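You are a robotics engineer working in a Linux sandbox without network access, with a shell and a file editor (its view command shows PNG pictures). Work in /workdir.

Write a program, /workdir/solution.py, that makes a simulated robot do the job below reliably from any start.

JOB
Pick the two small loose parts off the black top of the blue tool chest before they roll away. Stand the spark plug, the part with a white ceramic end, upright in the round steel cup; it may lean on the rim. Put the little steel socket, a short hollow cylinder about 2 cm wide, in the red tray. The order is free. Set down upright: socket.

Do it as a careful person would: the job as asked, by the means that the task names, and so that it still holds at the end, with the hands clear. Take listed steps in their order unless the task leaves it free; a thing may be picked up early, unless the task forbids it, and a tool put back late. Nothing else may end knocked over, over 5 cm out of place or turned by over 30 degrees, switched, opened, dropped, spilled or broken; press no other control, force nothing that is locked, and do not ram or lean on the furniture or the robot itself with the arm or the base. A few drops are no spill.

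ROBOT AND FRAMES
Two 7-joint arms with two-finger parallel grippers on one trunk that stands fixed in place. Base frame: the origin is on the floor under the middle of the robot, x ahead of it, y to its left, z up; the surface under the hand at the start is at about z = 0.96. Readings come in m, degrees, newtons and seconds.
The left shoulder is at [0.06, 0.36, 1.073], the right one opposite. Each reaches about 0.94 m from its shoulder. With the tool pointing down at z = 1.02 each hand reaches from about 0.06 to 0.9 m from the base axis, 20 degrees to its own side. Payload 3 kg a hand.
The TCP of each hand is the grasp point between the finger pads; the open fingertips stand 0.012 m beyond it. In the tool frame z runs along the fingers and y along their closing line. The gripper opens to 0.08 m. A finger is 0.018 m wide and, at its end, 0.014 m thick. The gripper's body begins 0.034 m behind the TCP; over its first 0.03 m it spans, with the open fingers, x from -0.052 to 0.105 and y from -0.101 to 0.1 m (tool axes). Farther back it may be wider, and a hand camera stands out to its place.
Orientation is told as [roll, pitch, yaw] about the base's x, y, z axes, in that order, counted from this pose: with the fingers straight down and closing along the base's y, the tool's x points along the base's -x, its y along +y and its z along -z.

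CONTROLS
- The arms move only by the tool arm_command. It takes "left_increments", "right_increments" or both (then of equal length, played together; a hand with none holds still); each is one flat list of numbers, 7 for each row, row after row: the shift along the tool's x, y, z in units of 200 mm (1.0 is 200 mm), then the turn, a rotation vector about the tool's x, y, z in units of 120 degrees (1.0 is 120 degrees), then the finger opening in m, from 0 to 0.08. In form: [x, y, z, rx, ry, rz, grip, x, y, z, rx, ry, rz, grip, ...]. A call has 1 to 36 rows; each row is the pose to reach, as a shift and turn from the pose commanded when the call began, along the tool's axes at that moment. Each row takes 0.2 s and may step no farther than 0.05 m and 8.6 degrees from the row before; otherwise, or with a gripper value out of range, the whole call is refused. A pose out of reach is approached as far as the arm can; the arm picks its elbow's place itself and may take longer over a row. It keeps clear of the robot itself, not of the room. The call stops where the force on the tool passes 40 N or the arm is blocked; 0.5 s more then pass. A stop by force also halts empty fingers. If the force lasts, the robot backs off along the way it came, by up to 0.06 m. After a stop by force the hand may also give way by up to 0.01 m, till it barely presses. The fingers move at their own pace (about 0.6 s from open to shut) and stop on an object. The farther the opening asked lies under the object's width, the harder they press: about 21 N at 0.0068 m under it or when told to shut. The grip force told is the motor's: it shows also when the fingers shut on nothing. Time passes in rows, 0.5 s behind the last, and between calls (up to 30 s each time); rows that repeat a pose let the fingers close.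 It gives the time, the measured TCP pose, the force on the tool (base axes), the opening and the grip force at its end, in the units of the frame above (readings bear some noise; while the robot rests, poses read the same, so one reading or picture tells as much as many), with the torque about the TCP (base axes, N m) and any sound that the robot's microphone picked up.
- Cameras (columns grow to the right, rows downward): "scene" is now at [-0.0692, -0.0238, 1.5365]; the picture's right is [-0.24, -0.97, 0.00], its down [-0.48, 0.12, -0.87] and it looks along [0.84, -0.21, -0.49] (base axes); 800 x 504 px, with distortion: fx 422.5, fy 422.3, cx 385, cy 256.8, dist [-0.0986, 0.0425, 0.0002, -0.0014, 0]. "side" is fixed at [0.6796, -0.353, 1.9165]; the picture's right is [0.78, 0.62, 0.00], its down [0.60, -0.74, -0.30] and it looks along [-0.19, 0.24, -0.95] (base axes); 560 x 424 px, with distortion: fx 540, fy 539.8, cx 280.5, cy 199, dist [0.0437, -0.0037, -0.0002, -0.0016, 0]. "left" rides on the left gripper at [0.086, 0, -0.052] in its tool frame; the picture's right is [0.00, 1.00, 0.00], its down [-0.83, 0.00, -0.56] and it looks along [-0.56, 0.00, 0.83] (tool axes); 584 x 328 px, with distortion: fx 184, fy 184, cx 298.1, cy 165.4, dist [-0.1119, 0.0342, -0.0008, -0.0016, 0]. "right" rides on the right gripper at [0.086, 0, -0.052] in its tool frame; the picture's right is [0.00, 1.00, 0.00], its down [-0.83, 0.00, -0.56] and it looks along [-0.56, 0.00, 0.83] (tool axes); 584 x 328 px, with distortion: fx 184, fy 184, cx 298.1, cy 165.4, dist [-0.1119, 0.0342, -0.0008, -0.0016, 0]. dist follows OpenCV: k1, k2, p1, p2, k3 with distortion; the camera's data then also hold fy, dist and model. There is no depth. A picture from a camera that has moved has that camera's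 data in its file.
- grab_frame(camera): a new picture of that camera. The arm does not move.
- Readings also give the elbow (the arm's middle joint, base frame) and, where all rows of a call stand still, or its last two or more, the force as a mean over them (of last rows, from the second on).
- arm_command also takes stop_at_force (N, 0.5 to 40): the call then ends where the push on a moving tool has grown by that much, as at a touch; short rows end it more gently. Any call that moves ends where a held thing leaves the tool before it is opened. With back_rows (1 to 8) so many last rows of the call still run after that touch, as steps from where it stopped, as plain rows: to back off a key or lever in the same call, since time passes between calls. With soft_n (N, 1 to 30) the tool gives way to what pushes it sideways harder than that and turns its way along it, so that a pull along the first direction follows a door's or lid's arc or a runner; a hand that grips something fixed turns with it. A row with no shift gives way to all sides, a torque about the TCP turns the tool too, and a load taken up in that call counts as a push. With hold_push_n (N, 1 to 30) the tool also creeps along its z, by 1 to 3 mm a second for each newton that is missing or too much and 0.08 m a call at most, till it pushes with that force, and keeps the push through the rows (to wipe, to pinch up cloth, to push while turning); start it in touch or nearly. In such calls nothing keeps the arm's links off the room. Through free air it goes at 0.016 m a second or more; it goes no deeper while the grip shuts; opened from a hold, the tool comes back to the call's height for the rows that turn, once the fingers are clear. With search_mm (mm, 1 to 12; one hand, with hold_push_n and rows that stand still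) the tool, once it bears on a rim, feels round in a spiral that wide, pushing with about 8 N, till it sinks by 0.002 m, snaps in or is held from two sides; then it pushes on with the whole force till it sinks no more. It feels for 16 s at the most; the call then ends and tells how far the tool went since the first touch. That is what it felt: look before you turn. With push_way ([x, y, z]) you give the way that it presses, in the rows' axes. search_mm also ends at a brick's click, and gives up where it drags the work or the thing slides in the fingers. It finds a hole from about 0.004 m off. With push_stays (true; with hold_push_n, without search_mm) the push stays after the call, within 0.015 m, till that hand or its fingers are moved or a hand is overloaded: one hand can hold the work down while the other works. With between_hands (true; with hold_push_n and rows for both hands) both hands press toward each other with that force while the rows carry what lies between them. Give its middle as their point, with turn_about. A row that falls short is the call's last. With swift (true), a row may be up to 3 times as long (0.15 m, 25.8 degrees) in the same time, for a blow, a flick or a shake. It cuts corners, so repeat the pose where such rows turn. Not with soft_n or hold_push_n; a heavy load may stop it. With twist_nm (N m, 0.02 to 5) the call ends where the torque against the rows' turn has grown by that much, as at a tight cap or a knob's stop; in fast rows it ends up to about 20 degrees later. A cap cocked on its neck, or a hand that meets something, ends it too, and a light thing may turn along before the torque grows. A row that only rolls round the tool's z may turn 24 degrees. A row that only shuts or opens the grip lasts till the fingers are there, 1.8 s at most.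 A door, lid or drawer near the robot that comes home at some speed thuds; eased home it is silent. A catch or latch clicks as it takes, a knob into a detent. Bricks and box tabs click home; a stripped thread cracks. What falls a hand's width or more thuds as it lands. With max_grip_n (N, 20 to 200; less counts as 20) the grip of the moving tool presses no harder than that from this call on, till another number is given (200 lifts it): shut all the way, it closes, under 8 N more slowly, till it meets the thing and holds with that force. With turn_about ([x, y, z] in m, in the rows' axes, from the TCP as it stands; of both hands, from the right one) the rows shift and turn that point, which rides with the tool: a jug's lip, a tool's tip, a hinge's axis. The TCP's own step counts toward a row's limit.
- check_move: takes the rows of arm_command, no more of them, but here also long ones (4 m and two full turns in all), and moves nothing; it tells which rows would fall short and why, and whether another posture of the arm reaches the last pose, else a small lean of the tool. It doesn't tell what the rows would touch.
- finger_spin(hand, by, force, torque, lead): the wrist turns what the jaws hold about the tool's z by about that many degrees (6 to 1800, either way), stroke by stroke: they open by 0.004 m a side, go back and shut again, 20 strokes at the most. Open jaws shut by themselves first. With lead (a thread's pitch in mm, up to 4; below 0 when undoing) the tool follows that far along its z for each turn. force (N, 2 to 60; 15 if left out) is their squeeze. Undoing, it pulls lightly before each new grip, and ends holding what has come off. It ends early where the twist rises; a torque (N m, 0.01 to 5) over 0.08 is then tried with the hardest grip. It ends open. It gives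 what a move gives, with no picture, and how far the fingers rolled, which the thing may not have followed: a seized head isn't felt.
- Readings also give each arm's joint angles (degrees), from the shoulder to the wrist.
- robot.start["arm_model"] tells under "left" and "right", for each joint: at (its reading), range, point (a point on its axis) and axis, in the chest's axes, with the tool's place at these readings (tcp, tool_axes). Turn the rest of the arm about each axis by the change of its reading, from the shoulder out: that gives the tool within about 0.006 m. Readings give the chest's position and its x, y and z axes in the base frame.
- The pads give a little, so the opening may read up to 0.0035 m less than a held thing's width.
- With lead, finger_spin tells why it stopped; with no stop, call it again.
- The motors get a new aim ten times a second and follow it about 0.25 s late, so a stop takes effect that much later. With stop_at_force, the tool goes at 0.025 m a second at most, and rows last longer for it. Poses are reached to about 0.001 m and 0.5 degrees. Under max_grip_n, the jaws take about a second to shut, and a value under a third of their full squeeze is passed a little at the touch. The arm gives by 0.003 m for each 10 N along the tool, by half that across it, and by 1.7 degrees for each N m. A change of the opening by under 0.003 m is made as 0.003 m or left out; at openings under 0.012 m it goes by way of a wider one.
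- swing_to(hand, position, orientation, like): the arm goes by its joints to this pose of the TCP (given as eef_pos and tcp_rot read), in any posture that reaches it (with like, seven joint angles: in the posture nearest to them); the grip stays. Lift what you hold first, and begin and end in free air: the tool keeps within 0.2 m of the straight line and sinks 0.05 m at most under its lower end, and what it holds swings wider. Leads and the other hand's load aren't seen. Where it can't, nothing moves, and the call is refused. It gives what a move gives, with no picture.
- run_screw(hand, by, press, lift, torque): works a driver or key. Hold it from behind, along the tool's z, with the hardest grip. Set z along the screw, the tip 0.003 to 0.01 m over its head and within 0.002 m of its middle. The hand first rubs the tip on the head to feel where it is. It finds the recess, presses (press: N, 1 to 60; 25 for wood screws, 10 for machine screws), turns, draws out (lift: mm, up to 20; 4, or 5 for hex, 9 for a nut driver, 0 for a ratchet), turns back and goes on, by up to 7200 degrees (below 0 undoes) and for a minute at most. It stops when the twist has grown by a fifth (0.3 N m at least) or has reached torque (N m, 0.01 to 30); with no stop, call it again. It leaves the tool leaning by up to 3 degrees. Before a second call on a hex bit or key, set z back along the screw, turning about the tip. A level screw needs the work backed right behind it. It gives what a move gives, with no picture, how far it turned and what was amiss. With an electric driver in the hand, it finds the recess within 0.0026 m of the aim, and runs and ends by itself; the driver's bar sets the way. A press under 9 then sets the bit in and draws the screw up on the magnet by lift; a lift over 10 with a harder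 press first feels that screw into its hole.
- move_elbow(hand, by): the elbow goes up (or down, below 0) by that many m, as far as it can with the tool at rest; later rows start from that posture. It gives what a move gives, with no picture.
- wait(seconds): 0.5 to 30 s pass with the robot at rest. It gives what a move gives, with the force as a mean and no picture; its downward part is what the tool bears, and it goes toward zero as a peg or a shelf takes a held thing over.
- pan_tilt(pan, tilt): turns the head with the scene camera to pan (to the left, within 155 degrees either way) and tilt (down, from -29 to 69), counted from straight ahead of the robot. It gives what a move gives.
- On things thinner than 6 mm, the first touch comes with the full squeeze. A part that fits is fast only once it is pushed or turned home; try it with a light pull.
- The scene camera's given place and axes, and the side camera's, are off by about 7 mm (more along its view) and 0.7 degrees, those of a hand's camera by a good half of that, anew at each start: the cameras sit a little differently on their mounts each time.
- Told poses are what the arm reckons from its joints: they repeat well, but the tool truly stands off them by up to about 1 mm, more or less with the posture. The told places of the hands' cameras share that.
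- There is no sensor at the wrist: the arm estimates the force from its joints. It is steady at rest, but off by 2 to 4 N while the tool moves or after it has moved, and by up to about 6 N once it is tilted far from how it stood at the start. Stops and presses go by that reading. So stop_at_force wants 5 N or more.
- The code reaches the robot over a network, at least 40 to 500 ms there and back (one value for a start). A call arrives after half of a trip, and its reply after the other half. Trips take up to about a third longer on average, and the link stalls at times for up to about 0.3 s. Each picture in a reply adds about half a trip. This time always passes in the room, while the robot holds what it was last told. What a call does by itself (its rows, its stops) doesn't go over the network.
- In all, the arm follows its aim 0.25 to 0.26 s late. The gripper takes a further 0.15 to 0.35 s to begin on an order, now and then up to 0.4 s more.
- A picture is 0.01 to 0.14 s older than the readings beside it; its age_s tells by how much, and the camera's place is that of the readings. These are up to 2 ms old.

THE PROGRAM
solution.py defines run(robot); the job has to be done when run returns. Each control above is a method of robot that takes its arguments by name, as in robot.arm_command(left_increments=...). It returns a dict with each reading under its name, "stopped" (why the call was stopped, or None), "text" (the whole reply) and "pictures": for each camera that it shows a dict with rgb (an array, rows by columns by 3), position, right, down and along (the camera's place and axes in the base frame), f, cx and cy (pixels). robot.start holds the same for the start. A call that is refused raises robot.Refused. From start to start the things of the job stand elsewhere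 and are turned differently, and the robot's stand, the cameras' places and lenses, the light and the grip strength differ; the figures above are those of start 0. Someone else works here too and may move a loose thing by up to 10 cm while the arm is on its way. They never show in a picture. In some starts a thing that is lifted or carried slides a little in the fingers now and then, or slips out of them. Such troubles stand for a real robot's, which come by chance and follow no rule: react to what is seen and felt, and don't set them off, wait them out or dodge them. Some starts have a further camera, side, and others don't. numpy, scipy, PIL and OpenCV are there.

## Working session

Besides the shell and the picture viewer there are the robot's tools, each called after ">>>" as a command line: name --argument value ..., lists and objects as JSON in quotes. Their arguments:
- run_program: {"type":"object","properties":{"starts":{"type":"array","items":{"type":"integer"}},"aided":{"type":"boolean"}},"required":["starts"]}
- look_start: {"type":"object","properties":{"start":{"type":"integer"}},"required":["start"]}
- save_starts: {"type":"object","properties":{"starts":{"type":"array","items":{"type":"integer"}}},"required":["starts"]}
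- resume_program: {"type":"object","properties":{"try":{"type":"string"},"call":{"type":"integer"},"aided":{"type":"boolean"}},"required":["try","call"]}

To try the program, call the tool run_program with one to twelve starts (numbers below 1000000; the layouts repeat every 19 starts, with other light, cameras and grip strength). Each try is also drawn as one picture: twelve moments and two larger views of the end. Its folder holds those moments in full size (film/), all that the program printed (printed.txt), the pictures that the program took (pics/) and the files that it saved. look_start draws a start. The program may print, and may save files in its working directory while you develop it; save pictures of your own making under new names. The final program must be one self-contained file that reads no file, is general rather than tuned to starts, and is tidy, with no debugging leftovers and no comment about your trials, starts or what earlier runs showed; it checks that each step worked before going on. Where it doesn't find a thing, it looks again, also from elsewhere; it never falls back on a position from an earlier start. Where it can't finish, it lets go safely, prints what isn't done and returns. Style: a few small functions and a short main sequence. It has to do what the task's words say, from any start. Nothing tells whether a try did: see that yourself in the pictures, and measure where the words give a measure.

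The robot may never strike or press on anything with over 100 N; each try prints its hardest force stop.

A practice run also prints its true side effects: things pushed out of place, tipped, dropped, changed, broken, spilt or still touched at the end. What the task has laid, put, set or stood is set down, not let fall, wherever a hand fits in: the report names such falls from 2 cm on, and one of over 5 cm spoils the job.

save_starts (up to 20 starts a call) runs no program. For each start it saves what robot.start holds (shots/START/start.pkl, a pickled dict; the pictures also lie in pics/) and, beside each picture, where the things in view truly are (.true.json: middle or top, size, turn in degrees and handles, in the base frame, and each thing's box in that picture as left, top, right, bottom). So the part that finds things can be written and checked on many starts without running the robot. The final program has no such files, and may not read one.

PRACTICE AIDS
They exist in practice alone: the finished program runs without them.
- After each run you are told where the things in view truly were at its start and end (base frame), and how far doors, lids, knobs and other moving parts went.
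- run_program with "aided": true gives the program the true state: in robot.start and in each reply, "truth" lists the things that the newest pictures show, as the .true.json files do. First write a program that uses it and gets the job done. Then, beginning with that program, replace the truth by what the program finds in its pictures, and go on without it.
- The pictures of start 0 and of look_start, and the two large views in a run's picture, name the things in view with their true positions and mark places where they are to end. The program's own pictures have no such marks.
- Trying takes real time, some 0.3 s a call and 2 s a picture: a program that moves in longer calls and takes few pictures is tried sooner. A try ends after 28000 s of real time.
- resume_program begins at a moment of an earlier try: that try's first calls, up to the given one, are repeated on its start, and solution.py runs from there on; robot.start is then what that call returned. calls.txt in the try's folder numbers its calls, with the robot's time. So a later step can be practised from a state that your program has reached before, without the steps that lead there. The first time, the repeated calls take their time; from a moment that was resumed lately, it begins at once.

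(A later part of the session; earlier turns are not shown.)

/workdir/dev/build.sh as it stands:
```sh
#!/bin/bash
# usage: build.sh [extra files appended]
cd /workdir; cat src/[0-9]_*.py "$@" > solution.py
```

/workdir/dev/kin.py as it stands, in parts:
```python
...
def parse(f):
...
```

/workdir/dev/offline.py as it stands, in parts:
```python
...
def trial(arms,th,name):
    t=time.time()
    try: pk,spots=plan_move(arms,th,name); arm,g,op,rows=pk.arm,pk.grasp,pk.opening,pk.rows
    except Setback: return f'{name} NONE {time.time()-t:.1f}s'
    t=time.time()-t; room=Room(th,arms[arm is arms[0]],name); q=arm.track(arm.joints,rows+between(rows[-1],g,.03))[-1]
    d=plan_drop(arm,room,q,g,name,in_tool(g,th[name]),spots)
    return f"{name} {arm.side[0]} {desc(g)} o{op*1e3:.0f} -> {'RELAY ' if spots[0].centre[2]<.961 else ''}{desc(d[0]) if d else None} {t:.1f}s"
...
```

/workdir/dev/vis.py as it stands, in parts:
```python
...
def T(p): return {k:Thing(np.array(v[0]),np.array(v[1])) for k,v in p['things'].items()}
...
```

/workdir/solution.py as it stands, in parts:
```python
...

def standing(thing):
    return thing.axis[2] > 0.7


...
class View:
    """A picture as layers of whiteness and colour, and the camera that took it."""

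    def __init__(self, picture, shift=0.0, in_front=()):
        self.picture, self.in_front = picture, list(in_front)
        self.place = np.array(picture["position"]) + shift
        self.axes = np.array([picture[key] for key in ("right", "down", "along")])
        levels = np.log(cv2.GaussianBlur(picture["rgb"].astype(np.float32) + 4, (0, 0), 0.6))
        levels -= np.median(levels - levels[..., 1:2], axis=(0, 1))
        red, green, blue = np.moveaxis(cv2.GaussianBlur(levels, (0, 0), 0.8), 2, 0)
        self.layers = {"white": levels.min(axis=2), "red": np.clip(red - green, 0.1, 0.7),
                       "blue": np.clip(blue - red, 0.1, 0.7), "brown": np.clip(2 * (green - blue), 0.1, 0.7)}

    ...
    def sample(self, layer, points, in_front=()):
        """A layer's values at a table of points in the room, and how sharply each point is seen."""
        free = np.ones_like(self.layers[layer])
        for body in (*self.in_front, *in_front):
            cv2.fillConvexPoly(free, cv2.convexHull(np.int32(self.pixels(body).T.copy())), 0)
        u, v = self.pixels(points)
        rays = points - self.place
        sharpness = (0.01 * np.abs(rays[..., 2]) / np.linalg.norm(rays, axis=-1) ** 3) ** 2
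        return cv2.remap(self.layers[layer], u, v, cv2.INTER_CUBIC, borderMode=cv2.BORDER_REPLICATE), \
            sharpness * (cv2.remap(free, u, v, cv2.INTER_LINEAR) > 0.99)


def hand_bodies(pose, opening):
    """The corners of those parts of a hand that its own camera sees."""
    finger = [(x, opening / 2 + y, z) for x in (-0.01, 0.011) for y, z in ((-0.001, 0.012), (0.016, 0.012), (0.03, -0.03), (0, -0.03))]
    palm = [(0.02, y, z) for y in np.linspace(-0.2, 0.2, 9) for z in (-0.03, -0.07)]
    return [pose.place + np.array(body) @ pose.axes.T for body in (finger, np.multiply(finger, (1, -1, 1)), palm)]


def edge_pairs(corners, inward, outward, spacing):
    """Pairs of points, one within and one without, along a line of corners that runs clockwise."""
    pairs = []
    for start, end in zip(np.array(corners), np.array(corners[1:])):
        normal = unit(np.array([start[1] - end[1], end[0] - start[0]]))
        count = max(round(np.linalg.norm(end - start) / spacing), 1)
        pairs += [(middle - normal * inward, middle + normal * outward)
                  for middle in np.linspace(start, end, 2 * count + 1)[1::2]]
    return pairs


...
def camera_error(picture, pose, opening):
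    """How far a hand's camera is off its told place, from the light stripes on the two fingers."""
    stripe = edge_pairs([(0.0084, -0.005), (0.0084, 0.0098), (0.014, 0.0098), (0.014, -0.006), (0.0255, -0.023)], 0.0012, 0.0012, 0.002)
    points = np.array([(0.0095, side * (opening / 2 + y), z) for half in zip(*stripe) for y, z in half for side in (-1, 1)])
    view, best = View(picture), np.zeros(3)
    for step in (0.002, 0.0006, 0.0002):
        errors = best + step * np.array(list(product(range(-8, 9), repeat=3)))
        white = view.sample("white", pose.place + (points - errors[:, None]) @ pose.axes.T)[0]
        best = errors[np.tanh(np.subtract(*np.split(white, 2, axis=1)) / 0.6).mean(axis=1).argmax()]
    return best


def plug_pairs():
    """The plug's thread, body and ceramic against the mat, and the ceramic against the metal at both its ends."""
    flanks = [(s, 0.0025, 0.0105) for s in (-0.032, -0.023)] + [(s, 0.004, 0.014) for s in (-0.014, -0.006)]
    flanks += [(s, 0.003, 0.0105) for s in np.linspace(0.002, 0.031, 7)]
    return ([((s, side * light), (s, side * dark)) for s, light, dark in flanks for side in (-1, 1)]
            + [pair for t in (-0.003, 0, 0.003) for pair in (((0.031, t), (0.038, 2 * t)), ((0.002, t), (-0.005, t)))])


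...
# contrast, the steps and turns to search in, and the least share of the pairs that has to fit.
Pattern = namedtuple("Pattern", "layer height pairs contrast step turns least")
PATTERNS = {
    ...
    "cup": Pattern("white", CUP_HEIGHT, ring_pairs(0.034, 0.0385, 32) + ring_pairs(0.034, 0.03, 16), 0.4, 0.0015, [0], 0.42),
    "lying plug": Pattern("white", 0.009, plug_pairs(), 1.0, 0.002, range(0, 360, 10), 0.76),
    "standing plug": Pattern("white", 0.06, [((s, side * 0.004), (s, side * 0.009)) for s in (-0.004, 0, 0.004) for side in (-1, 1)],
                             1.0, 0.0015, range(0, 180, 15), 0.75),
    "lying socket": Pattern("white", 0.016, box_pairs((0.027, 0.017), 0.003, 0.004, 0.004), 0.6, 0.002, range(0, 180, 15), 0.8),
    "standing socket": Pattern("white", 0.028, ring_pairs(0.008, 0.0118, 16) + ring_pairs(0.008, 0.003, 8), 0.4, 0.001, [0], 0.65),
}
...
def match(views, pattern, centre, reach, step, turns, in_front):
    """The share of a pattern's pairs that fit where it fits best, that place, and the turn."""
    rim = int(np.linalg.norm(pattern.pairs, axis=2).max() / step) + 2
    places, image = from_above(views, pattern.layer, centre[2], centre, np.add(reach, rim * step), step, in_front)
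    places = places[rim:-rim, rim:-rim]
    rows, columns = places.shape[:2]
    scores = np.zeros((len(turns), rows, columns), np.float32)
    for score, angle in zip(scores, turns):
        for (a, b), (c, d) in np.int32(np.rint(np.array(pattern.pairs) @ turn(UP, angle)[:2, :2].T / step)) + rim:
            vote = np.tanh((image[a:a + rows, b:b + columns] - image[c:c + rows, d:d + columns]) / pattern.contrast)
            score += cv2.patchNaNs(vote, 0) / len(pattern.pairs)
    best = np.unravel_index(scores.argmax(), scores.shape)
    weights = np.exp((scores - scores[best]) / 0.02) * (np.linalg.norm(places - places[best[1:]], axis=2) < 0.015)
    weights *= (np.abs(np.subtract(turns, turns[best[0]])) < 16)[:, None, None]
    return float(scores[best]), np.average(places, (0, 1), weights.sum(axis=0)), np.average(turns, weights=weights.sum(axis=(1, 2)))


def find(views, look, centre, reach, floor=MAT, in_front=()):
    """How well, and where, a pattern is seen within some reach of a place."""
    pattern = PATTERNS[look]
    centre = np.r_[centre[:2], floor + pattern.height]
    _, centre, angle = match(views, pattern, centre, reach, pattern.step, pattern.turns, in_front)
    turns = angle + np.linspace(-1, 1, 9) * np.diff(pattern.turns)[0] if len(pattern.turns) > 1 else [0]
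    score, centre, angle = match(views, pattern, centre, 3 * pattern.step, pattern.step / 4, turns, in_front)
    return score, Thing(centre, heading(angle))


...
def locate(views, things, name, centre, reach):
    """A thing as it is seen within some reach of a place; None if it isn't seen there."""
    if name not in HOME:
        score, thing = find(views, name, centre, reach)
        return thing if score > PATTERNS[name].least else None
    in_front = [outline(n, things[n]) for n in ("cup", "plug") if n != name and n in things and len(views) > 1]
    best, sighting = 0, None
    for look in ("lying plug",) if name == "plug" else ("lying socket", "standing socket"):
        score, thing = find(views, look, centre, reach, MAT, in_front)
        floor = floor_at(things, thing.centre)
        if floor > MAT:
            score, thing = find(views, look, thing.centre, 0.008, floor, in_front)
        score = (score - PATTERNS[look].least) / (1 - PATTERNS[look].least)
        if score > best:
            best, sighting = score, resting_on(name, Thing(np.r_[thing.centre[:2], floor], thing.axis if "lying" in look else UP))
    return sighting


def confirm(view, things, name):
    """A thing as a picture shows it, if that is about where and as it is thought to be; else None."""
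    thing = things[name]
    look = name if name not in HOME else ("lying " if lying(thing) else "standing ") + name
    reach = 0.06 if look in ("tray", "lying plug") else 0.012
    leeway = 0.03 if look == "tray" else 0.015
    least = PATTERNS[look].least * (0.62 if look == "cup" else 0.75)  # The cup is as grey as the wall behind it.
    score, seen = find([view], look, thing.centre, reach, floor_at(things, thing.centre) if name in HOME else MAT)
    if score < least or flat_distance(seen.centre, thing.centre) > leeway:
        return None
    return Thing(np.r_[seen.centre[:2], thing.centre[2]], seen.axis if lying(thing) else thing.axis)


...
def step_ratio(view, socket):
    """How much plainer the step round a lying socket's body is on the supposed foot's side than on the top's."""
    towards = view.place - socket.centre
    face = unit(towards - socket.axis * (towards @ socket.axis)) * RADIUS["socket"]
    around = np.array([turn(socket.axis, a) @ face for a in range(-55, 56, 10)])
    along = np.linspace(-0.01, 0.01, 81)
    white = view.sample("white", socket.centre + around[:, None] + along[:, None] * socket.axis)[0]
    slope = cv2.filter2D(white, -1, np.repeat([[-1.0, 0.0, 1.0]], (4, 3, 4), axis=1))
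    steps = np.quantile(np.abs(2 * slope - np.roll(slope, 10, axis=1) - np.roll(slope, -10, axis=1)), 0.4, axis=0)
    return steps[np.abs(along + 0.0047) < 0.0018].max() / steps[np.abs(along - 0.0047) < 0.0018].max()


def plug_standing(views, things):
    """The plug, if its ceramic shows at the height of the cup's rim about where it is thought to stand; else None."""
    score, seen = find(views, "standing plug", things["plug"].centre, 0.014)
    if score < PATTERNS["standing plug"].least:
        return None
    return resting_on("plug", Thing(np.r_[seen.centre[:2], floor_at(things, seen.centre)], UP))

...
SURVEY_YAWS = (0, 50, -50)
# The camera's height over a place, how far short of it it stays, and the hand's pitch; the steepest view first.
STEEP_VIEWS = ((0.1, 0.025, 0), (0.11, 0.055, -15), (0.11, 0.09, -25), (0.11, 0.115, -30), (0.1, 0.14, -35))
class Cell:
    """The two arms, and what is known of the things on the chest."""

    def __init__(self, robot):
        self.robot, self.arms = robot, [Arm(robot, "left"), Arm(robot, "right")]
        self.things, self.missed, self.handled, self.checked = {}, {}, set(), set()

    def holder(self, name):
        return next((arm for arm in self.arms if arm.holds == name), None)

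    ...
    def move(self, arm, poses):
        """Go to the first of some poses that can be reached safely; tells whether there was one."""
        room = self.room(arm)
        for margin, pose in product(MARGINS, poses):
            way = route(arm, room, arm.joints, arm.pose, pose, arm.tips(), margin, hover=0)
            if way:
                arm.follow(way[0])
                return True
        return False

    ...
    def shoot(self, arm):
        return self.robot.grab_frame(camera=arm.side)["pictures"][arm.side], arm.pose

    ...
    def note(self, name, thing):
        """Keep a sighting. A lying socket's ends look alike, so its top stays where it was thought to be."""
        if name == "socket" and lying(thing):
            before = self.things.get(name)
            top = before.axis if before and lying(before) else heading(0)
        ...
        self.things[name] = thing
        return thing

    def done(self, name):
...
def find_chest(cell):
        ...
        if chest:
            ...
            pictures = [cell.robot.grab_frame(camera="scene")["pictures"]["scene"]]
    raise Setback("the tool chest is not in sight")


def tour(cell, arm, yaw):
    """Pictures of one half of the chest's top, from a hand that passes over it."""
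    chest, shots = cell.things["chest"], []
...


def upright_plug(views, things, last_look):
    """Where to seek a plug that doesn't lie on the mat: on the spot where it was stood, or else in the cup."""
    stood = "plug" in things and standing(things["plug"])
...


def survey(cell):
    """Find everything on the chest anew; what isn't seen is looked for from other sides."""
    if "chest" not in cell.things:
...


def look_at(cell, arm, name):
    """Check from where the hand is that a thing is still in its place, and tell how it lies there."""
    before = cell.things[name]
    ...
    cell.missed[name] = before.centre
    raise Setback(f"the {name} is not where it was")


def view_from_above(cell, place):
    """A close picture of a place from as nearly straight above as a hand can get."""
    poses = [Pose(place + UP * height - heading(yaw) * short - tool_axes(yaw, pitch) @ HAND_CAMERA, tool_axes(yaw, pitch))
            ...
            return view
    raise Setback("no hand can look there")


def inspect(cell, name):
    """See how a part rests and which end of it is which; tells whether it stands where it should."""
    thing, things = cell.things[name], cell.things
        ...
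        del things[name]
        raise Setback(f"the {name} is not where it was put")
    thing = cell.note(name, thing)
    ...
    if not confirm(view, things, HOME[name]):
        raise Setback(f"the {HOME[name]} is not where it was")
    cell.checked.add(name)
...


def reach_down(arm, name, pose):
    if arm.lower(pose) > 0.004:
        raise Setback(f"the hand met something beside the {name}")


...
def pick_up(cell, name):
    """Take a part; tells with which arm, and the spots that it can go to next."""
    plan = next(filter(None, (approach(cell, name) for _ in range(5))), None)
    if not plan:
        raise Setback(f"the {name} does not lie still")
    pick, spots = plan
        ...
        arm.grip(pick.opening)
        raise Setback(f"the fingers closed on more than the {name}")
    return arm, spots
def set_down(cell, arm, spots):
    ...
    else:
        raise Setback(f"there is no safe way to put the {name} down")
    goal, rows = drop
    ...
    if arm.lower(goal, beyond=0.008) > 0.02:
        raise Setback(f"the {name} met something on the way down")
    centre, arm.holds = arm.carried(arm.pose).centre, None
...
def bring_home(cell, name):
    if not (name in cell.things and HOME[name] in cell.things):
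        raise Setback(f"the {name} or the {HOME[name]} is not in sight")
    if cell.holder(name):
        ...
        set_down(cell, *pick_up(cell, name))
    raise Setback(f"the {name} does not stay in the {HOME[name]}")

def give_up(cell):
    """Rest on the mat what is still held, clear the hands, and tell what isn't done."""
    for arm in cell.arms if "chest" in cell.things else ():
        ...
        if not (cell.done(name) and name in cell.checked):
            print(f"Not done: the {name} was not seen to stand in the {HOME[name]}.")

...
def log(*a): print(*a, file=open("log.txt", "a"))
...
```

>>> run_program --starts '[50,51,52,53,55,56,57,58,59,62,73]' --aided true

```text
start 50: the program ran to its end; ended at 149 s after 64 calls; force stops 0; side effects: none; picture: runs/022_start50/film.png
truly, at the start (base frame, m): spark plug middle [0.719, -0.3, 0.969], turned 90.0 degrees; steel cup middle [0.638, -0.153, 0.99], turned 166.0 degrees; three-eighths drive socket middle [0.524, -0.048, 0.974], turned -118.0 degrees; red tray middle [0.599, 0.085, 0.971], turned -60.0 degrees
truly, at the end (base frame, m): spark plug middle [0.638, -0.152, 1.005], turned 156.0 degrees; steel cup middle [0.638, -0.153, 0.99], turned 166.0 degrees; three-eighths drive socket middle [0.6, 0.084, 0.978], turned -120.0 degrees; red tray middle [0.599, 0.085, 0.971], turned -60.0 degrees
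truly, parts that move: top tool chest drawer slides from 0 (shut) to 375 (open) mm: 0 at the start, 0 to 0 on the way, 0 at the end; second tool chest drawer slides from 0 (shut) to 375 (open) mm: 0 at the start, 0 to 0 on the way, 0 at the end; third tool chest drawer slides from 0 (shut) to 375 (open) mm: 0 at the start, 0 to 0 on the way, 0 at the end; fourth tool chest drawer slides from 0 (shut) to 375 (open) mm: 0 at the start, 0 to 0 on the way, 0 at the end
The plug stands in the cup and the socket in the tray.

start 51: the program ran to its end; ended at 164 s after 67 calls; force stops 0; side effects: none; picture: runs/022_start51/film.png
truly, at the start (base frame, m): spark plug middle [0.619, -0.35, 0.969], turned 90.0 degrees; steel cup middle [0.633, -0.221, 0.99], turned -92.0 degrees; three-eighths drive socket middle [0.486, 0.086, 0.974], turned 104.0 degrees; red tray middle [0.542, -0.094, 0.971], turned 178.0 degrees; sanding block middle [0.758, -0.12, 0.971], turned 90.0 degrees; top tool chest drawer middle [0.519, -0.15, 0.872], slid to 0.0 (shut 0.0, open 0.375)
truly, at the end (base frame, m): spark plug middle [0.632, -0.223, 1.005], turned 78.0 degrees; steel cup middle [0.633, -0.221, 0.99], turned -92.0 degrees; three-eighths drive socket middle [0.54, -0.098, 0.978], turned 121.0 degrees; red tray middle [0.542, -0.094, 0.971], turned 178.0 degrees; cam bearing cap middle [0.435, 0.58, 0.891], turned 89.0 degrees; cam bearing cap middle [0.49, 0.58, 0.891], turned 103.0 degrees; cam bearing cap middle [0.38, 0.58, 0.891], turned 75.0 degrees; cam bearing cap middle [0.545, 0.58, 0.891], turned 87.0 degrees
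truly, parts that move: top tool chest drawer slides from 0 (shut) to 375 (open) mm: 0 at the start, 0 to 0 on the way, 0 at the end; second tool chest drawer slides from 0 (shut) to 375 (open) mm: 0 at the start, 0 to 0 on the way, 0 at the end; third tool chest drawer slides from 0 (shut) to 375 (open) mm: 0 at the start, 0 to 0 on the way, 0 at the end; fourth tool chest drawer slides from 0 (shut) to 375 (open) mm: 0 at the start, 0 to 0 on the way, 0 at the end
The plug stands in the cup and the socket in the tray.

start 52: the program ran to its end; ended at 161 s after 75 calls; force stops 0; side effects: none; picture: runs/022_start52/film.png
truly, at the start (base frame, m): spark plug middle [0.669, -0.35, 0.969], turned 90.0 degrees; steel cup middle [0.815, -0.23, 0.99], turned -43.0 degrees; three-eighths drive socket middle [0.525, -0.066, 0.974], turned 134.0 degrees; red tray middle [0.528, 0.114, 0.971], turned 3.0 degrees; sanding block middle [0.808, -0.12, 0.971], turned 90.0 degrees; top tool chest drawer middle [0.569, -0.15, 0.872], slid to 0.0 (shut 0.0, open 0.375)
truly, at the end (base frame, m): spark plug middle [0.811, -0.228, 1.005], turned 78.0 degrees; steel cup middle [0.815, -0.23, 0.99], turned -43.0 degrees; three-eighths drive socket middle [0.529, 0.117, 0.978], turned 120.0 degrees; red tray middle [0.528, 0.114, 0.971], turned 3.0 degrees; cam bearing cap middle [0.43, 0.58, 0.891], turned 75.0 degrees; cam bearing cap middle [0.485, 0.58, 0.891], turned 89.0 degrees; cam bearing cap middle [0.54, 0.58, 0.891], turned 103.0 degrees
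truly, parts that move: top tool chest drawer slides from 0 (shut) to 375 (open) mm: 0 at the start, 0 to 0 on the way, 0 at the end; second tool chest drawer slides from 0 (shut) to 375 (open) mm: 0 at the start, 0 to 0 on the way, 0 at the end; third tool chest drawer slides from 0 (shut) to 375 (open) mm: 0 at the start, 0 to 0 on the way, 0 at the end; fourth tool chest drawer slides from 0 (shut) to 375 (open) mm: 0 at the start, 0 to 0 on the way, 0 at the end
Looking again: the socket is not where it was
The plug stands in the cup and the socket in the tray.

start 53: the program ran to its end; ended at 156 s after 75 calls; force stops 0; side effects: none; picture: runs/022_start53/film.png
truly, at the start (base frame, m): spark plug middle [0.669, -0.3, 0.969], turned 90.0 degrees; steel cup middle [0.627, -0.169, 0.99], turned 133.0 degrees; three-eighths drive socket middle [0.518, 0.19, 0.974], turned -57.0 degrees; red tray middle [0.698, 0.107, 0.971], turned 65.0 degrees
truly, at the end (base frame, m): spark plug middle [0.626, -0.169, 1.005], turned 155.0 degrees; steel cup middle [0.627, -0.169, 0.99], turned 133.0 degrees; three-eighths drive socket middle [0.701, 0.107, 0.978], turned -60.0 degrees; red tray middle [0.698, 0.107, 0.971], turned 65.0 degrees
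truly, parts that move: top tool chest drawer slides from 0 (shut) to 375 (open) mm: 0 at the start, 0 to 0 on the way, 0 at the end; second tool chest drawer slides from 0 (shut) to 375 (open) mm: 0 at the start, 0 to 0 on the way, 0 at the end; third tool chest drawer slides from 0 (shut) to 375 (open) mm: 0 at the start, 0 to 0 on the way, 0 at the end; fourth tool chest drawer slides from 0 (shut) to 375 (open) mm: 0 at the start, 0 to 0 on the way, 0 at the end
Looking again: the socket is not where it was
The plug stands in the cup and the socket in the tray.

start 55: the program ran to its end; ended at 175 s after 65 calls; force stops 0; side effects: none; picture: runs/022_start55/film.png
truly, at the start (base frame, m): spark plug middle [0.669, -0.3, 0.969], turned 90.0 degrees; steel cup middle [0.748, -0.193, 0.99], turned -136.0 degrees; three-eighths drive socket middle [0.513, -0.064, 0.974], turned -152.0 degrees; red tray middle [0.698, 0.116, 0.971], turned 140.0 degrees; sanding block middle [0.808, -0.07, 0.971], turned 90.0 degrees; top tool chest drawer middle [0.569, -0.1, 0.872], slid to 0.0 (shut 0.0, open 0.375)
truly, at the end (base frame, m): spark plug middle [0.748, -0.191, 1.005], turned 80.0 degrees; steel cup middle [0.748, -0.193, 0.99], turned -136.0 degrees; three-eighths drive socket middle [0.702, 0.116, 0.978], turned -122.0 degrees; red tray middle [0.698, 0.116, 0.971], turned 140.0 degrees
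truly, parts that move: top tool chest drawer slides from 0 (shut) to 375 (open) mm: 0 at the start, 0 to 0 on the way, 0 at the end; second tool chest drawer slides from 0 (shut) to 375 (open) mm: 0 at the start, 0 to 0 on the way, 0 at the end; third tool chest drawer slides from 0 (shut) to 375 (open) mm: 0 at the start, 0 to 0 on the way, 0 at the end; fourth tool chest drawer slides from 0 (shut) to 375 (open) mm: 0 at the start, 0 to 0 on the way, 0 at the end
The plug stands in the cup and the socket in the tray.

start 56: the program ran to its end; ended at 214 s after 91 calls; force stops 0; side effects: none; picture: runs/022_start56/film.png
truly, at the start (base frame, m): spark plug middle [0.669, -0.3, 0.969], turned 90.0 degrees; steel cup middle [0.739, -0.191, 0.99], turned -122.0 degrees; three-eighths drive socket middle [0.56, 0.178, 0.974], turned -45.0 degrees; red tray middle [0.718, 0.145, 0.971], turned 110.0 degrees; sanding block middle [0.808, -0.07, 0.971], turned 90.0 degrees; top tool chest drawer middle [0.569, -0.1, 0.872], slid to 0.0 (shut 0.0, open 0.375)
truly, at the end (base frame, m): spark plug middle [0.741, -0.191, 1.005], turned 97.0 degrees; steel cup middle [0.739, -0.191, 0.99], turned -122.0 degrees; three-eighths drive socket middle [0.721, 0.147, 0.978], turned -60.0 degrees; red tray middle [0.718, 0.145, 0.971], turned 110.0 degrees
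truly, parts that move: top tool chest drawer slides from 0 (shut) to 375 (open) mm: 0 at the start, 0 to 0 on the way, 0 at the end; second tool chest drawer slides from 0 (shut) to 375 (open) mm: 0 at the start, 0 to 0 on the way, 0 at the end; third tool chest drawer slides from 0 (shut) to 375 (open) mm: 0 at the start, 0 to 0 on the way, 0 at the end; fourth tool chest drawer slides from 0 (shut) to 375 (open) mm: 0 at the start, 0 to 0 on the way, 0 at the end
Looking again: the socket is not where it was
The plug stands in the cup and the socket in the tray.

start 57: the program ran to its end; ended at 169 s after 77 calls; force stops 0; side effects: none; picture: runs/022_start57/film.png
truly, at the start (base frame, m): spark plug middle [0.619, -0.35, 0.969], turned 90.0 degrees; steel cup middle [0.749, -0.225, 0.99], turned 73.0 degrees; three-eighths drive socket middle [0.408, -0.209, 0.974], turned -17.0 degrees; red tray middle [0.603, 0.116, 0.971], turned 169.0 degrees
truly, at the end (base frame, m): spark plug middle [0.744, -0.225, 1.005], turned 94.0 degrees; steel cup middle [0.749, -0.225, 0.99], turned 73.0 degrees; three-eighths drive socket middle [0.603, 0.116, 0.978], turned -21.0 degrees; red tray middle [0.603, 0.116, 0.971], turned 169.0 degrees; cam bearing cap middle [0.435, 0.58, 0.891], turned 89.0 degrees; cam bearing cap middle [0.49, 0.58, 0.891], turned 103.0 degrees; cam bearing cap middle [0.38, 0.58, 0.891], turned 75.0 degrees; cam bearing cap middle [0.545, 0.58, 0.891], turned 87.0 degrees
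truly, parts that move: top tool chest drawer slides from 0 (shut) to 375 (open) mm: 0 at the start, 0 to 0 on the way, 0 at the end; second tool chest drawer slides from 0 (shut) to 375 (open) mm: 0 at the start, 0 to 0 on the way, 0 at the end; third tool chest drawer slides from 0 (shut) to 375 (open) mm: 0 at the start, 0 to 0 on the way, 0 at the end; fourth tool chest drawer slides from 0 (shut) to 375 (open) mm: 0 at the start, 0 to 0 on the way, 0 at the end
Looking again: the socket is not where it was
The plug stands in the cup and the socket in the tray.

start 58: the program ran to its end; ended at 160 s after 67 calls; force stops 0; side effects: none; picture: runs/022_start58/film.png
truly, at the start (base frame, m): spark plug middle [0.669, -0.35, 0.969], turned 90.0 degrees; steel cup middle [0.711, -0.237, 0.99], turned 98.0 degrees; three-eighths drive socket middle [0.639, 0.03, 0.974], turned 60.0 degrees; red tray middle [0.512, -0.008, 0.971], turned 87.0 degrees; sanding block middle [0.808, -0.12, 0.971], turned 90.0 degrees; top tool chest drawer middle [0.569, -0.15, 0.872], slid to 0.0 (shut 0.0, open 0.375)
truly, at the end (base frame, m): spark plug middle [0.711, -0.236, 1.005], turned 172.0 degrees; steel cup middle [0.711, -0.237, 0.99], turned 98.0 degrees; three-eighths drive socket middle [0.513, -0.01, 0.978], turned 60.0 degrees; red tray middle [0.512, -0.008, 0.971], turned 87.0 degrees; cam bearing cap middle [0.43, 0.58, 0.891], turned 75.0 degrees; cam bearing cap middle [0.485, 0.58, 0.891], turned 89.0 degrees; cam bearing cap middle [0.54, 0.58, 0.891], turned 103.0 degrees
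truly, parts that move: top tool chest drawer slides from 0 (shut) to 375 (open) mm: 0 at the start, 0 to 0 on the way, 0 at the end; second tool chest drawer slides from 0 (shut) to 375 (open) mm: 0 at the start, 0 to 0 on the way, 0 at the end; third tool chest drawer slides from 0 (shut) to 375 (open) mm: 0 at the start, 0 to 0 on the way, 0 at the end; fourth tool chest drawer slides from 0 (shut) to 375 (open) mm: 0 at the start, 0 to 0 on the way, 0 at the end
The plug stands in the cup and the socket in the tray.

start 59: the program ran to its end; ended at 238 s after 94 calls; force stops 0; side effects: none; picture: runs/022_start59/film.png
truly, at the start (base frame, m): spark plug middle [0.669, -0.3, 0.969], turned 90.0 degrees; steel cup middle [0.696, -0.161, 0.99], turned 164.0 degrees; three-eighths drive socket middle [0.815, -0.164, 0.974], turned 168.0 degrees; red tray middle [0.566, 0.127, 0.971], turned -5.0 degrees; top tool chest drawer middle [0.569, -0.1, 0.872], slid to 0.0 (shut 0.0, open 0.375)
truly, at the end (base frame, m): spark plug middle [0.695, -0.162, 1.005], turned 171.0 degrees; steel cup middle [0.696, -0.161, 0.99], turned 164.0 degrees; three-eighths drive socket middle [0.561, 0.124, 0.978], turned 141.0 degrees; red tray middle [0.566, 0.127, 0.971], turned -5.0 degrees
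truly, parts that move: top tool chest drawer slides from 0 (shut) to 375 (open) mm: 0 at the start, 0 to 0 on the way, 0 at the end; second tool chest drawer slides from 0 (shut) to 375 (open) mm: 0 at the start, 0 to 0 on the way, 0 at the end; third tool chest drawer slides from 0 (shut) to 375 (open) mm: 0 at the start, 0 to 0 on the way, 0 at the end
Looking again: the socket is not in the fingers
The plug stands in the cup and the socket in the tray.

start 62: the program ran to its end; ended at 230 s after 88 calls; force stops 0; side effects: none; picture: runs/022_start62/film.png
truly, at the start (base frame, m): spark plug middle [0.719, -0.3, 0.969], turned 90.0 degrees; steel cup middle [0.882, -0.178, 0.99], turned 65.0 degrees; three-eighths drive socket middle [0.763, -0.204, 0.974], turned -9.0 degrees; red tray middle [0.7, 0.06, 0.971], turned 86.0 degrees
truly, at the end (base frame, m): spark plug middle [0.881, -0.176, 1.005], turned 98.0 degrees; steel cup middle [0.882, -0.178, 0.99], turned 65.0 degrees; three-eighths drive socket middle [0.703, 0.059, 0.978], turned -5.0 degrees; red tray middle [0.7, 0.06, 0.971], turned 86.0 degrees
truly, parts that move: top tool chest drawer slides from 0 (shut) to 375 (open) mm: 0 at the start, 0 to 0 on the way, 0 at the end; second tool chest drawer slides from 0 (shut) to 375 (open) mm: 0 at the start, 0 to 0 on the way, 0 at the end; third tool chest drawer slides from 0 (shut) to 375 (open) mm: 0 at the start, 0 to 0 on the way, 0 at the end; fourth tool chest drawer slides from 0 (shut) to 375 (open) mm: 0 at the start, 0 to 0 on the way, 0 at the end
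Looking again: the socket is not where it was
The plug stands in the cup and the socket in the tray.

start 73: the program ran to its end; ended at 154 s after 64 calls; force stops 0; side effects: none; picture: runs/022_start73/film.png
truly, at the start (base frame, m): spark plug middle [0.719, -0.3, 0.969], turned 90.0 degrees; steel cup middle [0.888, -0.195, 0.99], turned 48.0 degrees; three-eighths drive socket middle [0.556, -0.141, 0.974], turned 50.0 degrees; red tray middle [0.681, 0.071, 0.971], turned 140.0 degrees
truly, at the end (base frame, m): spark plug middle [0.892, -0.2, 1.005], turned 83.0 degrees; steel cup middle [0.888, -0.195, 0.99], turned 48.0 degrees; three-eighths drive socket middle [0.687, 0.068, 0.978], turned 58.0 degrees; red tray middle [0.681, 0.071, 0.971], turned 140.0 degrees
truly, parts that move: top tool chest drawer slides from 0 (shut) to 375 (open) mm: 0 at the start, 0 to 0 on the way, 0 at the end; second tool chest drawer slides from 0 (shut) to 375 (open) mm: 0 at the start, 0 to 0 on the way, 0 at the end; third tool chest drawer slides from 0 (shut) to 375 (open) mm: 0 at the start, 0 to 0 on the way, 0 at the end; fourth tool chest drawer slides from 0 (shut) to 375 (open) mm: 0 at the start, 0 to 0 on the way, 0 at the end
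The plug stands in the cup and the socket in the tray.
```

```bash
cd /workdir/runs && for r in 52 53 56 57 62 59; do echo "== $r"; grep -E "survey|RAISED" 022_start$r/log.txt | sed 's/; plug.*//' | cut -c1-140; done
```

```text
== 52
21 37.0 survey socket [0.525, -0.066, 0.974] [0.0, 0.0, 1.0] true [0.525, -0.066, 0.974] tilt 0
23 43.0 pick_up RAISED Setback('the socket is not where it was')
43 78.2 survey socket [0.576, 0.009, 0.974] [0.0, 0.0, 1.0] true [0.575, 0.01, 0.974] tilt 0
== 53
20 35.3 survey socket [0.517, 0.191, 0.974] [0.0, 0.0, 1.0] true [0.518, 0.19, 0.974] tilt 0
24 44.7 pick_up RAISED Setback('the socket is not where it was')
44 80.3 survey socket [0.476, 0.108, 0.974] [0.0, 0.0, 1.0] true [0.477, 0.108, 0.974] tilt 0
== 56
20 39.6 survey socket [0.56, 0.177, 0.974] [0.0, 0.0, 1.0] true [0.56, 0.178, 0.974] tilt 0
24 50.1 pick_up RAISED Setback('the socket is not where it was')
44 90.8 survey socket [0.474, 0.15, 0.974] [0.0, 0.0, 1.0] true [0.474, 0.151, 0.974] tilt 0
== 57
21 38.5 survey socket [0.408, -0.209, 0.974] [0.0, 0.0, 1.0] true [0.408, -0.209, 0.974] tilt 0
25 48.0 pick_up RAISED Setback('the socket is not where it was')
45 84.7 survey socket [0.435, -0.123, 0.974] [0.0, 0.0, 1.0] true [0.435, -0.122, 0.974] tilt 0
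== 62
21 43.5 survey socket [0.763, -0.203, 0.974] [0.0, 0.0, 1.0] true [0.763, -0.204, 0.974] tilt 0
25 55.1 pick_up RAISED Setback('the socket is not where it was')
43 96.5 survey socket [0.784, -0.109, 0.974] [0.0, 0.0, 1.0] true [0.784, -0.109, 0.974] tilt 0
== 59
20 37.7 survey socket [0.815, -0.165, 0.974] [0.0, 0.0, 1.0] true [0.815, -0.164, 0.974] tilt 0
27 56.6 set_down RAISED Setback('the socket is not in the fingers')
47 95.5 survey socket [0.727, 0.158, 0.969] [0.7, -0.7, -0.0] true [0.729, 0.159, 0.969] tilt 90
```

View /workdir/runs/022_start59/film.png

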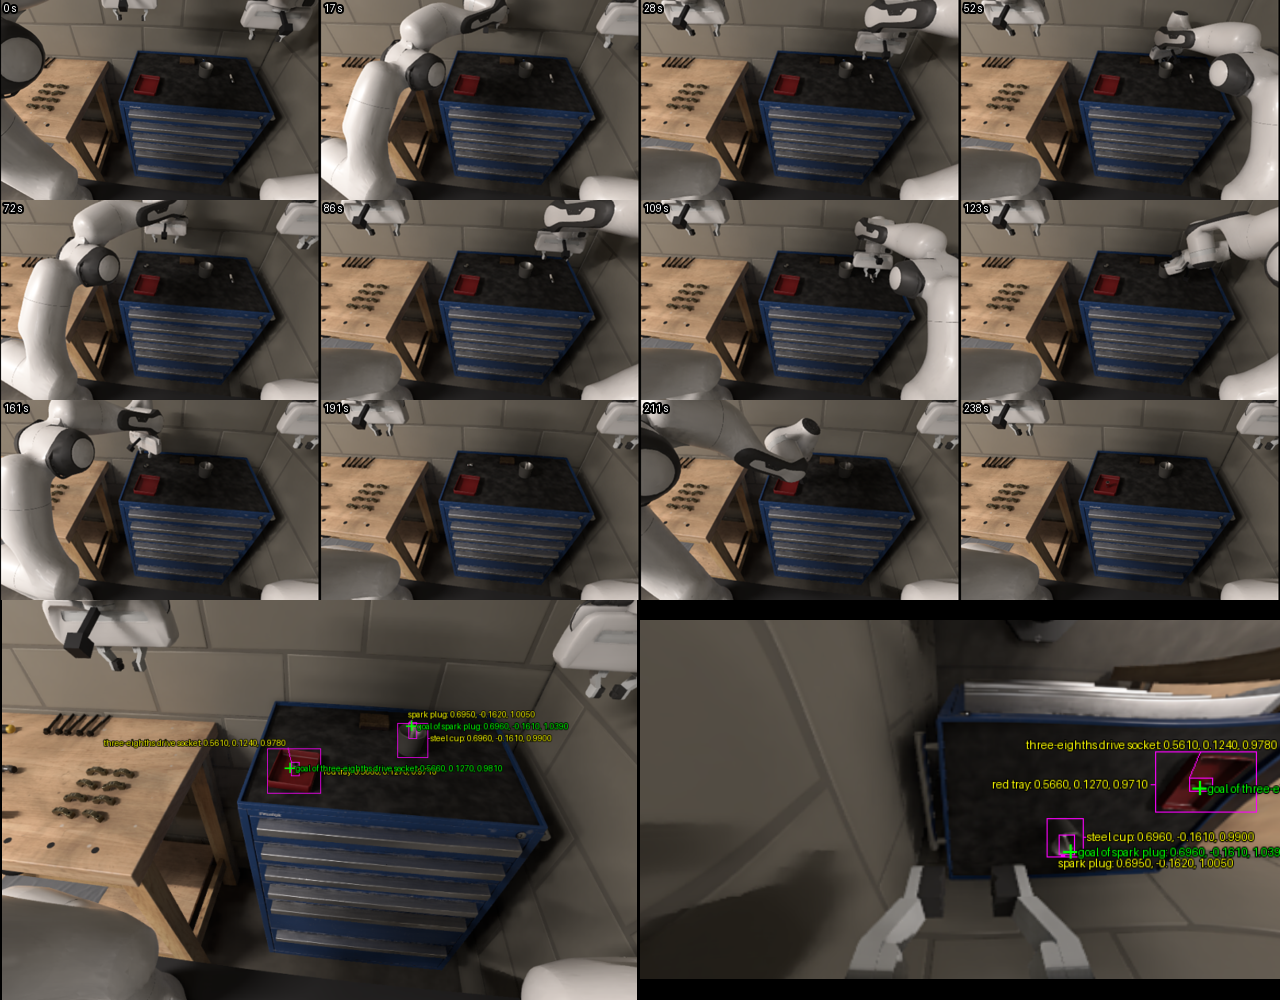

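```bash
cd /workdir && cp -r src old/src_ctx4a && cat > src/1_head.py <<'E'
"""Stand the spark plug in the steel cup and the socket in the red tray.

The hand cameras map the chest's top. Each move is rehearsed on a model of the arm and the room, and each step is
checked by sight or touch; after a setback the top is mapped anew and the work goes on from how things then lie.
"""
from collections import namedtuple
from contextlib import suppress
from itertools import chain, islice, product

import cv2
import numpy as np
from scipy.spatial import cKDTree
from scipy.spatial.distance import cdist
from scipy.spatial.transform import Rotation

# Sizes of the things, in metres. The chest stands in a corner of the room.
MAT = 0.96
CHEST_SIZE, CHEST_RIM, RIGHT_WALL_GAP = (0.46, 0.68), 0.014, 0.11
TRAY_SIZE, BLOCK_SIZE, BOX_HEIGHT = (0.13, 0.105), (0.085, 0.055), 0.022
CUP_RADIUS, CUP_HEIGHT, FLOOR = 0.034, 0.06, 0.004
LENGTH = {"plug": 0.082, "socket": 0.028}
RADIUS = {"plug": 0.009, "socket": 0.0093}
GRIP_WIDTH = {"plug": 0.012, "socket": 0.0186}
MOST_SLANT = {"plug": 15, "socket": 20}  # Degrees of lean from which a part still settles on its foot.
HOME = {"socket": "tray", "plug": "cup"}

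UP = np.array([0.0, 0.0, 1.0])
TOOL_DOWN = np.diag([-1.0, 1.0, -1.0])
HAND_CAMERA = np.array([0.086, 0.0, -0.052])

Thing = namedtuple("Thing", "centre axis")  # A part's axis points from its foot to its top.
Pose = namedtuple("Pose", "place axes")


class Setback(Exception):
    """A step did not work out; look again and retry."""


# ---------------------------------------------------------------- geometry

def heading(degrees):
    return np.array([np.cos(np.radians(degrees)), np.sin(np.radians(degrees)), 0.0])


def bearing(vector):
    return np.degrees(np.arctan2(vector[1], vector[0]))


def unit(vector):
    return vector / np.linalg.norm(vector)


def flat_distance(a, b):
    return np.linalg.norm(a[:2] - b[:2])


def at_height(place, z):
    return np.r_[place[:2], z]


def turn(axis, degrees):
    return Rotation.from_rotvec(axis * degrees, degrees=True).as_matrix()


def tool_axes(yaw, pitch=0.0):
    """Fingers down and closing level; a positive pitch raises the camera's side."""
    return Rotation.from_euler("yz", [pitch, yaw], degrees=True).as_matrix() @ TOOL_DOWN


def raised(pose, by):
    return Pose(pose.place + UP * by, pose.axes)


def over_mat(chest, ahead, left, height=0.0):
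    """A place counted from the middle of the chest's top."""
    return at_height(chest.centre + chest.axis * ahead + np.cross(UP, chest.axis) * left, MAT + height)


def standing(thing):
    return thing.axis[2] > 0.7


def lying(thing):
    return abs(thing.axis[2]) < 0.7


def resting_on(name, spot):
    """A part as it stands or lies on a spot."""
    return Thing(spot.centre + UP * (RADIUS[name] if lying(spot) else LENGTH[name] / 2), spot.axis)


def lies_in(holder, things, place):
    """Whether a place is over the floor of the tray or the cup."""
    if holder not in things:
        return False
    offset, axis = place - things[holder].centre, things[holder].axis
    if holder == "cup":
        return np.linalg.norm(offset[:2]) < CUP_RADIUS
    return abs(offset @ axis) < TRAY_SIZE[0] / 2 and abs(offset @ np.cross(UP, axis)) < TRAY_SIZE[1] / 2


def floor_at(things, place):
    return MAT + FLOOR * (lies_in("tray", things, place) or lies_in("cup", things, place))


def rectangle(thing, size, height):
    """Points along the edge of a level rectangle."""
    t = np.linspace(-0.5, 0.5, int(max(size) / 0.004))
    edge = np.vstack([np.c_[t, 0 * t + s] for s in (-0.5, 0.5)] + [np.c_[0 * t + s, t] for s in (-0.5, 0.5)]) * size
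    return at_height(thing.centre, MAT + height) + edge @ np.array([thing.axis, np.cross(UP, thing.axis)])


def outline(name, thing):
    """Points on those parts of a thing that a hand could run into."""
    circle = np.array([heading(a) for a in range(0, 360, 6)])
    if name == "chest":
        return rectangle(thing, np.subtract(CHEST_SIZE, 0.014), CHEST_RIM)
    if name == "tray":
        return rectangle(thing, TRAY_SIZE, BOX_HEIGHT)
    if name == "block":
        return np.vstack([rectangle(thing, np.multiply(BLOCK_SIZE, k), BOX_HEIGHT) for k in (1, 0.7, 0.4, 0.1)])
    if name == "cup":
        return np.vstack([at_height(thing.centre, MAT + h) + circle * (CUP_RADIUS - (CUP_HEIGHT - h) / 8)
                          for h in np.arange(CUP_HEIGHT, 0.01, -0.008)])
    ring = Rotation.align_vectors(thing.axis, UP)[0].apply(circle[::6] * RADIUS[name])
    return np.vstack([thing.centre + ring + thing.axis * s * LENGTH[name] for s in np.linspace(-0.5, 0.5, 12)])
E
cat > src/2_vision.py <<'E'


# ---------------------------------------------------------------- seeing

class View:
    """A picture as layers of whiteness and colour, and the camera that took it."""

    def __init__(self, picture, shift=0.0, in_front=()):
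        self.picture, self.in_front = picture, list(in_front)
        self.place = np.array(picture["position"]) + shift
        self.axes = np.array([picture[key] for key in ("right", "down", "along")])
        levels = np.log(cv2.GaussianBlur(picture["rgb"].astype(np.float32) + 4, (0, 0), 0.6))
        levels -= np.median(levels - levels[..., 1:2], axis=(0, 1))
        red, green, blue = np.moveaxis(cv2.GaussianBlur(levels, (0, 0), 0.8), 2, 0)
        self.layers = {"white": levels.min(axis=2), "red": np.clip(red - green, 0.1, 0.7),
                       "blue": np.clip(blue - red, 0.1, 0.7), "brown": np.clip(2 * (green - blue), 0.1, 0.7)}

    def pixels(self, points):
        local = (points - self.place) @ self.axes.T
        x, y = np.moveaxis(local[..., :2] / np.maximum(local[..., 2:], 1e-3), -1, 0)
        k1, k2, p1, p2, k3 = self.picture["dist"]
        r2 = np.minimum(x * x + y * y, 5)
        bulge = 1 + r2 * (k1 + r2 * (k2 + r2 * k3)) + 2 * (p1 * y + p2 * x) * (r2 < 5)
        return np.float32([self.picture["cx"] + self.picture["f"] * (x * bulge + p2 * r2),
                           self.picture["cy"] + self.picture["fy"] * (y * bulge + p1 * r2)]).clip(-2000, 3000)

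    def sample(self, layer, points, in_front=()):
        """A layer's values at a table of points in the room, and how sharply each point is seen."""
        free = np.ones_like(self.layers[layer])
        for body in (*self.in_front, *in_front):
            cv2.fillConvexPoly(free, cv2.convexHull(np.int32(self.pixels(body).T.copy())), 0)
        u, v = self.pixels(points)
        rays = points - self.place
        sharpness = (0.01 * np.abs(rays[..., 2]) / np.linalg.norm(rays, axis=-1) ** 3) ** 2
        values = cv2.remap(self.layers[layer], u, v, cv2.INTER_CUBIC, borderMode=cv2.BORDER_REPLICATE)
        return values, sharpness * (cv2.remap(free, u, v, cv2.INTER_LINEAR) > 0.99)


def hand_bodies(pose, opening):
    """The corners of those parts of a hand that its own camera sees."""
    finger = [(x, opening / 2 + y, z) for x in (-0.01, 0.011)
              for y, z in ((-0.001, 0.012), (0.016, 0.012), (0.03, -0.03), (0, -0.03))]
    palm = [(0.02, y, z) for y in np.linspace(-0.2, 0.2, 9) for z in (-0.03, -0.07)]
    return [pose.place + np.array(body) @ pose.axes.T for body in (finger, np.multiply(finger, (1, -1, 1)), palm)]


def edge_pairs(corners, inward, outward, spacing):
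    """Pairs of points, one within and one without, along a line of corners that runs clockwise."""
    pairs = []
    for start, end in zip(np.array(corners), np.array(corners[1:])):
        normal = unit(np.array([start[1] - end[1], end[0] - start[0]]))
        count = max(round(np.linalg.norm(end - start) / spacing), 1)
        pairs += [(middle - normal * inward, middle + normal * outward)
                  for middle in np.linspace(start, end, 2 * count + 1)[1::2]]
    return pairs


def box_pairs(size, inward, outward, spacing):
    return edge_pairs(np.multiply([(-1, -1), (-1, 1), (1, 1), (1, -1), (-1, -1)], size) / 2, inward, outward, spacing)


def ring_pairs(light, dark, count):
    return [(heading(a)[:2] * light, heading(a)[:2] * dark) for a in np.arange(count) * 360 / count]


def bar_pairs(stations, light, dark):
    return [((s, side * light), (s, side * dark)) for s in stations for side in (-1, 1)]


def plug_pairs():
    """The plug's thread, body and ceramic against the mat, and the ceramic against the metal at both its ends."""
    ends = [pair for t in (-0.003, 0, 0.003) for pair in (((0.031, t), (0.038, 2 * t)), ((0.002, t), (-0.005, t)))]
    return (bar_pairs((-0.032, -0.023), 0.0025, 0.0105) + bar_pairs((-0.014, -0.006), 0.004, 0.014)
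            + bar_pairs(np.linspace(0.002, 0.031, 7), 0.003, 0.0105) + ends)


def camera_error(picture, pose, opening):
    """How far a hand's camera is off its told place, from the light stripes on the two fingers."""
    corners = [(0.0084, -0.005), (0.0084, 0.0098), (0.014, 0.0098), (0.014, -0.006), (0.0255, -0.023)]
    points = np.array([(0.0095, side * (opening / 2 + y), z)
                       for half in zip(*edge_pairs(corners, 0.0012, 0.0012, 0.002))
                       for y, z in half for side in (-1, 1)])
    view, best = View(picture), np.zeros(3)
    for step in (0.002, 0.0006, 0.0002):
        errors = best + step * np.array(list(product(range(-8, 9), repeat=3)))
        white = view.sample("white", pose.place + (points - errors[:, None]) @ pose.axes.T)[0]
        best = errors[np.tanh(np.subtract(*np.split(white, 2, axis=1)) / 0.6).mean(axis=1).argmax()]
    return best


# How a thing looks from above: pairs of a stronger and a weaker point in one layer at one height, their usual
# contrast, the steps and turns to search in, and the least share of the pairs that has to fit.
Pattern = namedtuple("Pattern", "layer height pairs contrast step turns least")
PATTERNS = {
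    "chest": Pattern("blue", 0.012,
                     box_pairs(CHEST_SIZE, 0.004, 0.006, 0.03) + box_pairs(CHEST_SIZE, 0.004, -0.03, 0.06),
                     0.3, 0.004, range(-15, 16, 3), 0.35),
    "tray": Pattern("red", 0.014, box_pairs(TRAY_SIZE, 0.008, 0.01, 0.012),
                    0.3, 0.003, range(0, 180, 10), 0.65),
    "block": Pattern("brown", 0.014, box_pairs(BLOCK_SIZE, 0.008, 0.01, 0.012),
                     0.3, 0.003, range(0, 180, 10), 0.65),
    "cup": Pattern("white", CUP_HEIGHT, ring_pairs(0.034, 0.0385, 32) + ring_pairs(0.034, 0.03, 16),
                   0.4, 0.0015, [0], 0.42),
    "lying plug": Pattern("white", 0.009, plug_pairs(),
                          1.0, 0.002, range(0, 360, 10), 0.76),
    "standing plug": Pattern("white", 0.06, bar_pairs((-0.004, 0, 0.004), 0.004, 0.009),
                             1.0, 0.0015, range(0, 180, 15), 0.75),
    "lying socket": Pattern("white", 0.016, box_pairs((0.027, 0.017), 0.003, 0.004, 0.004),
                            0.6, 0.002, range(0, 180, 15), 0.8),
    "standing socket": Pattern("white", 0.028, ring_pairs(0.008, 0.0118, 16) + ring_pairs(0.008, 0.003, 8),
                               0.4, 0.001, [0], 0.65),
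}


def from_above(views, layer, centre, reach, step, in_front):
    """A level grid of places round a centre, and a layer on it, taken mostly from the sharpest view."""
    halves = np.int32(np.broadcast_to(reach, 2) / step)
    xs, ys = (middle + np.arange(-half, half + 1) * step for middle, half in zip(centre, halves))
    places = np.stack(np.meshgrid(xs, ys, centre[2:], indexing="ij"), axis=-1)[:, :, 0]
    values, weights = np.swapaxes([view.sample(layer, places, in_front) for view in views], 0, 1)
    total = weights.sum(axis=0)
    return places, np.float32((values * weights).sum(axis=0) / np.where(total > 0, total, np.nan))


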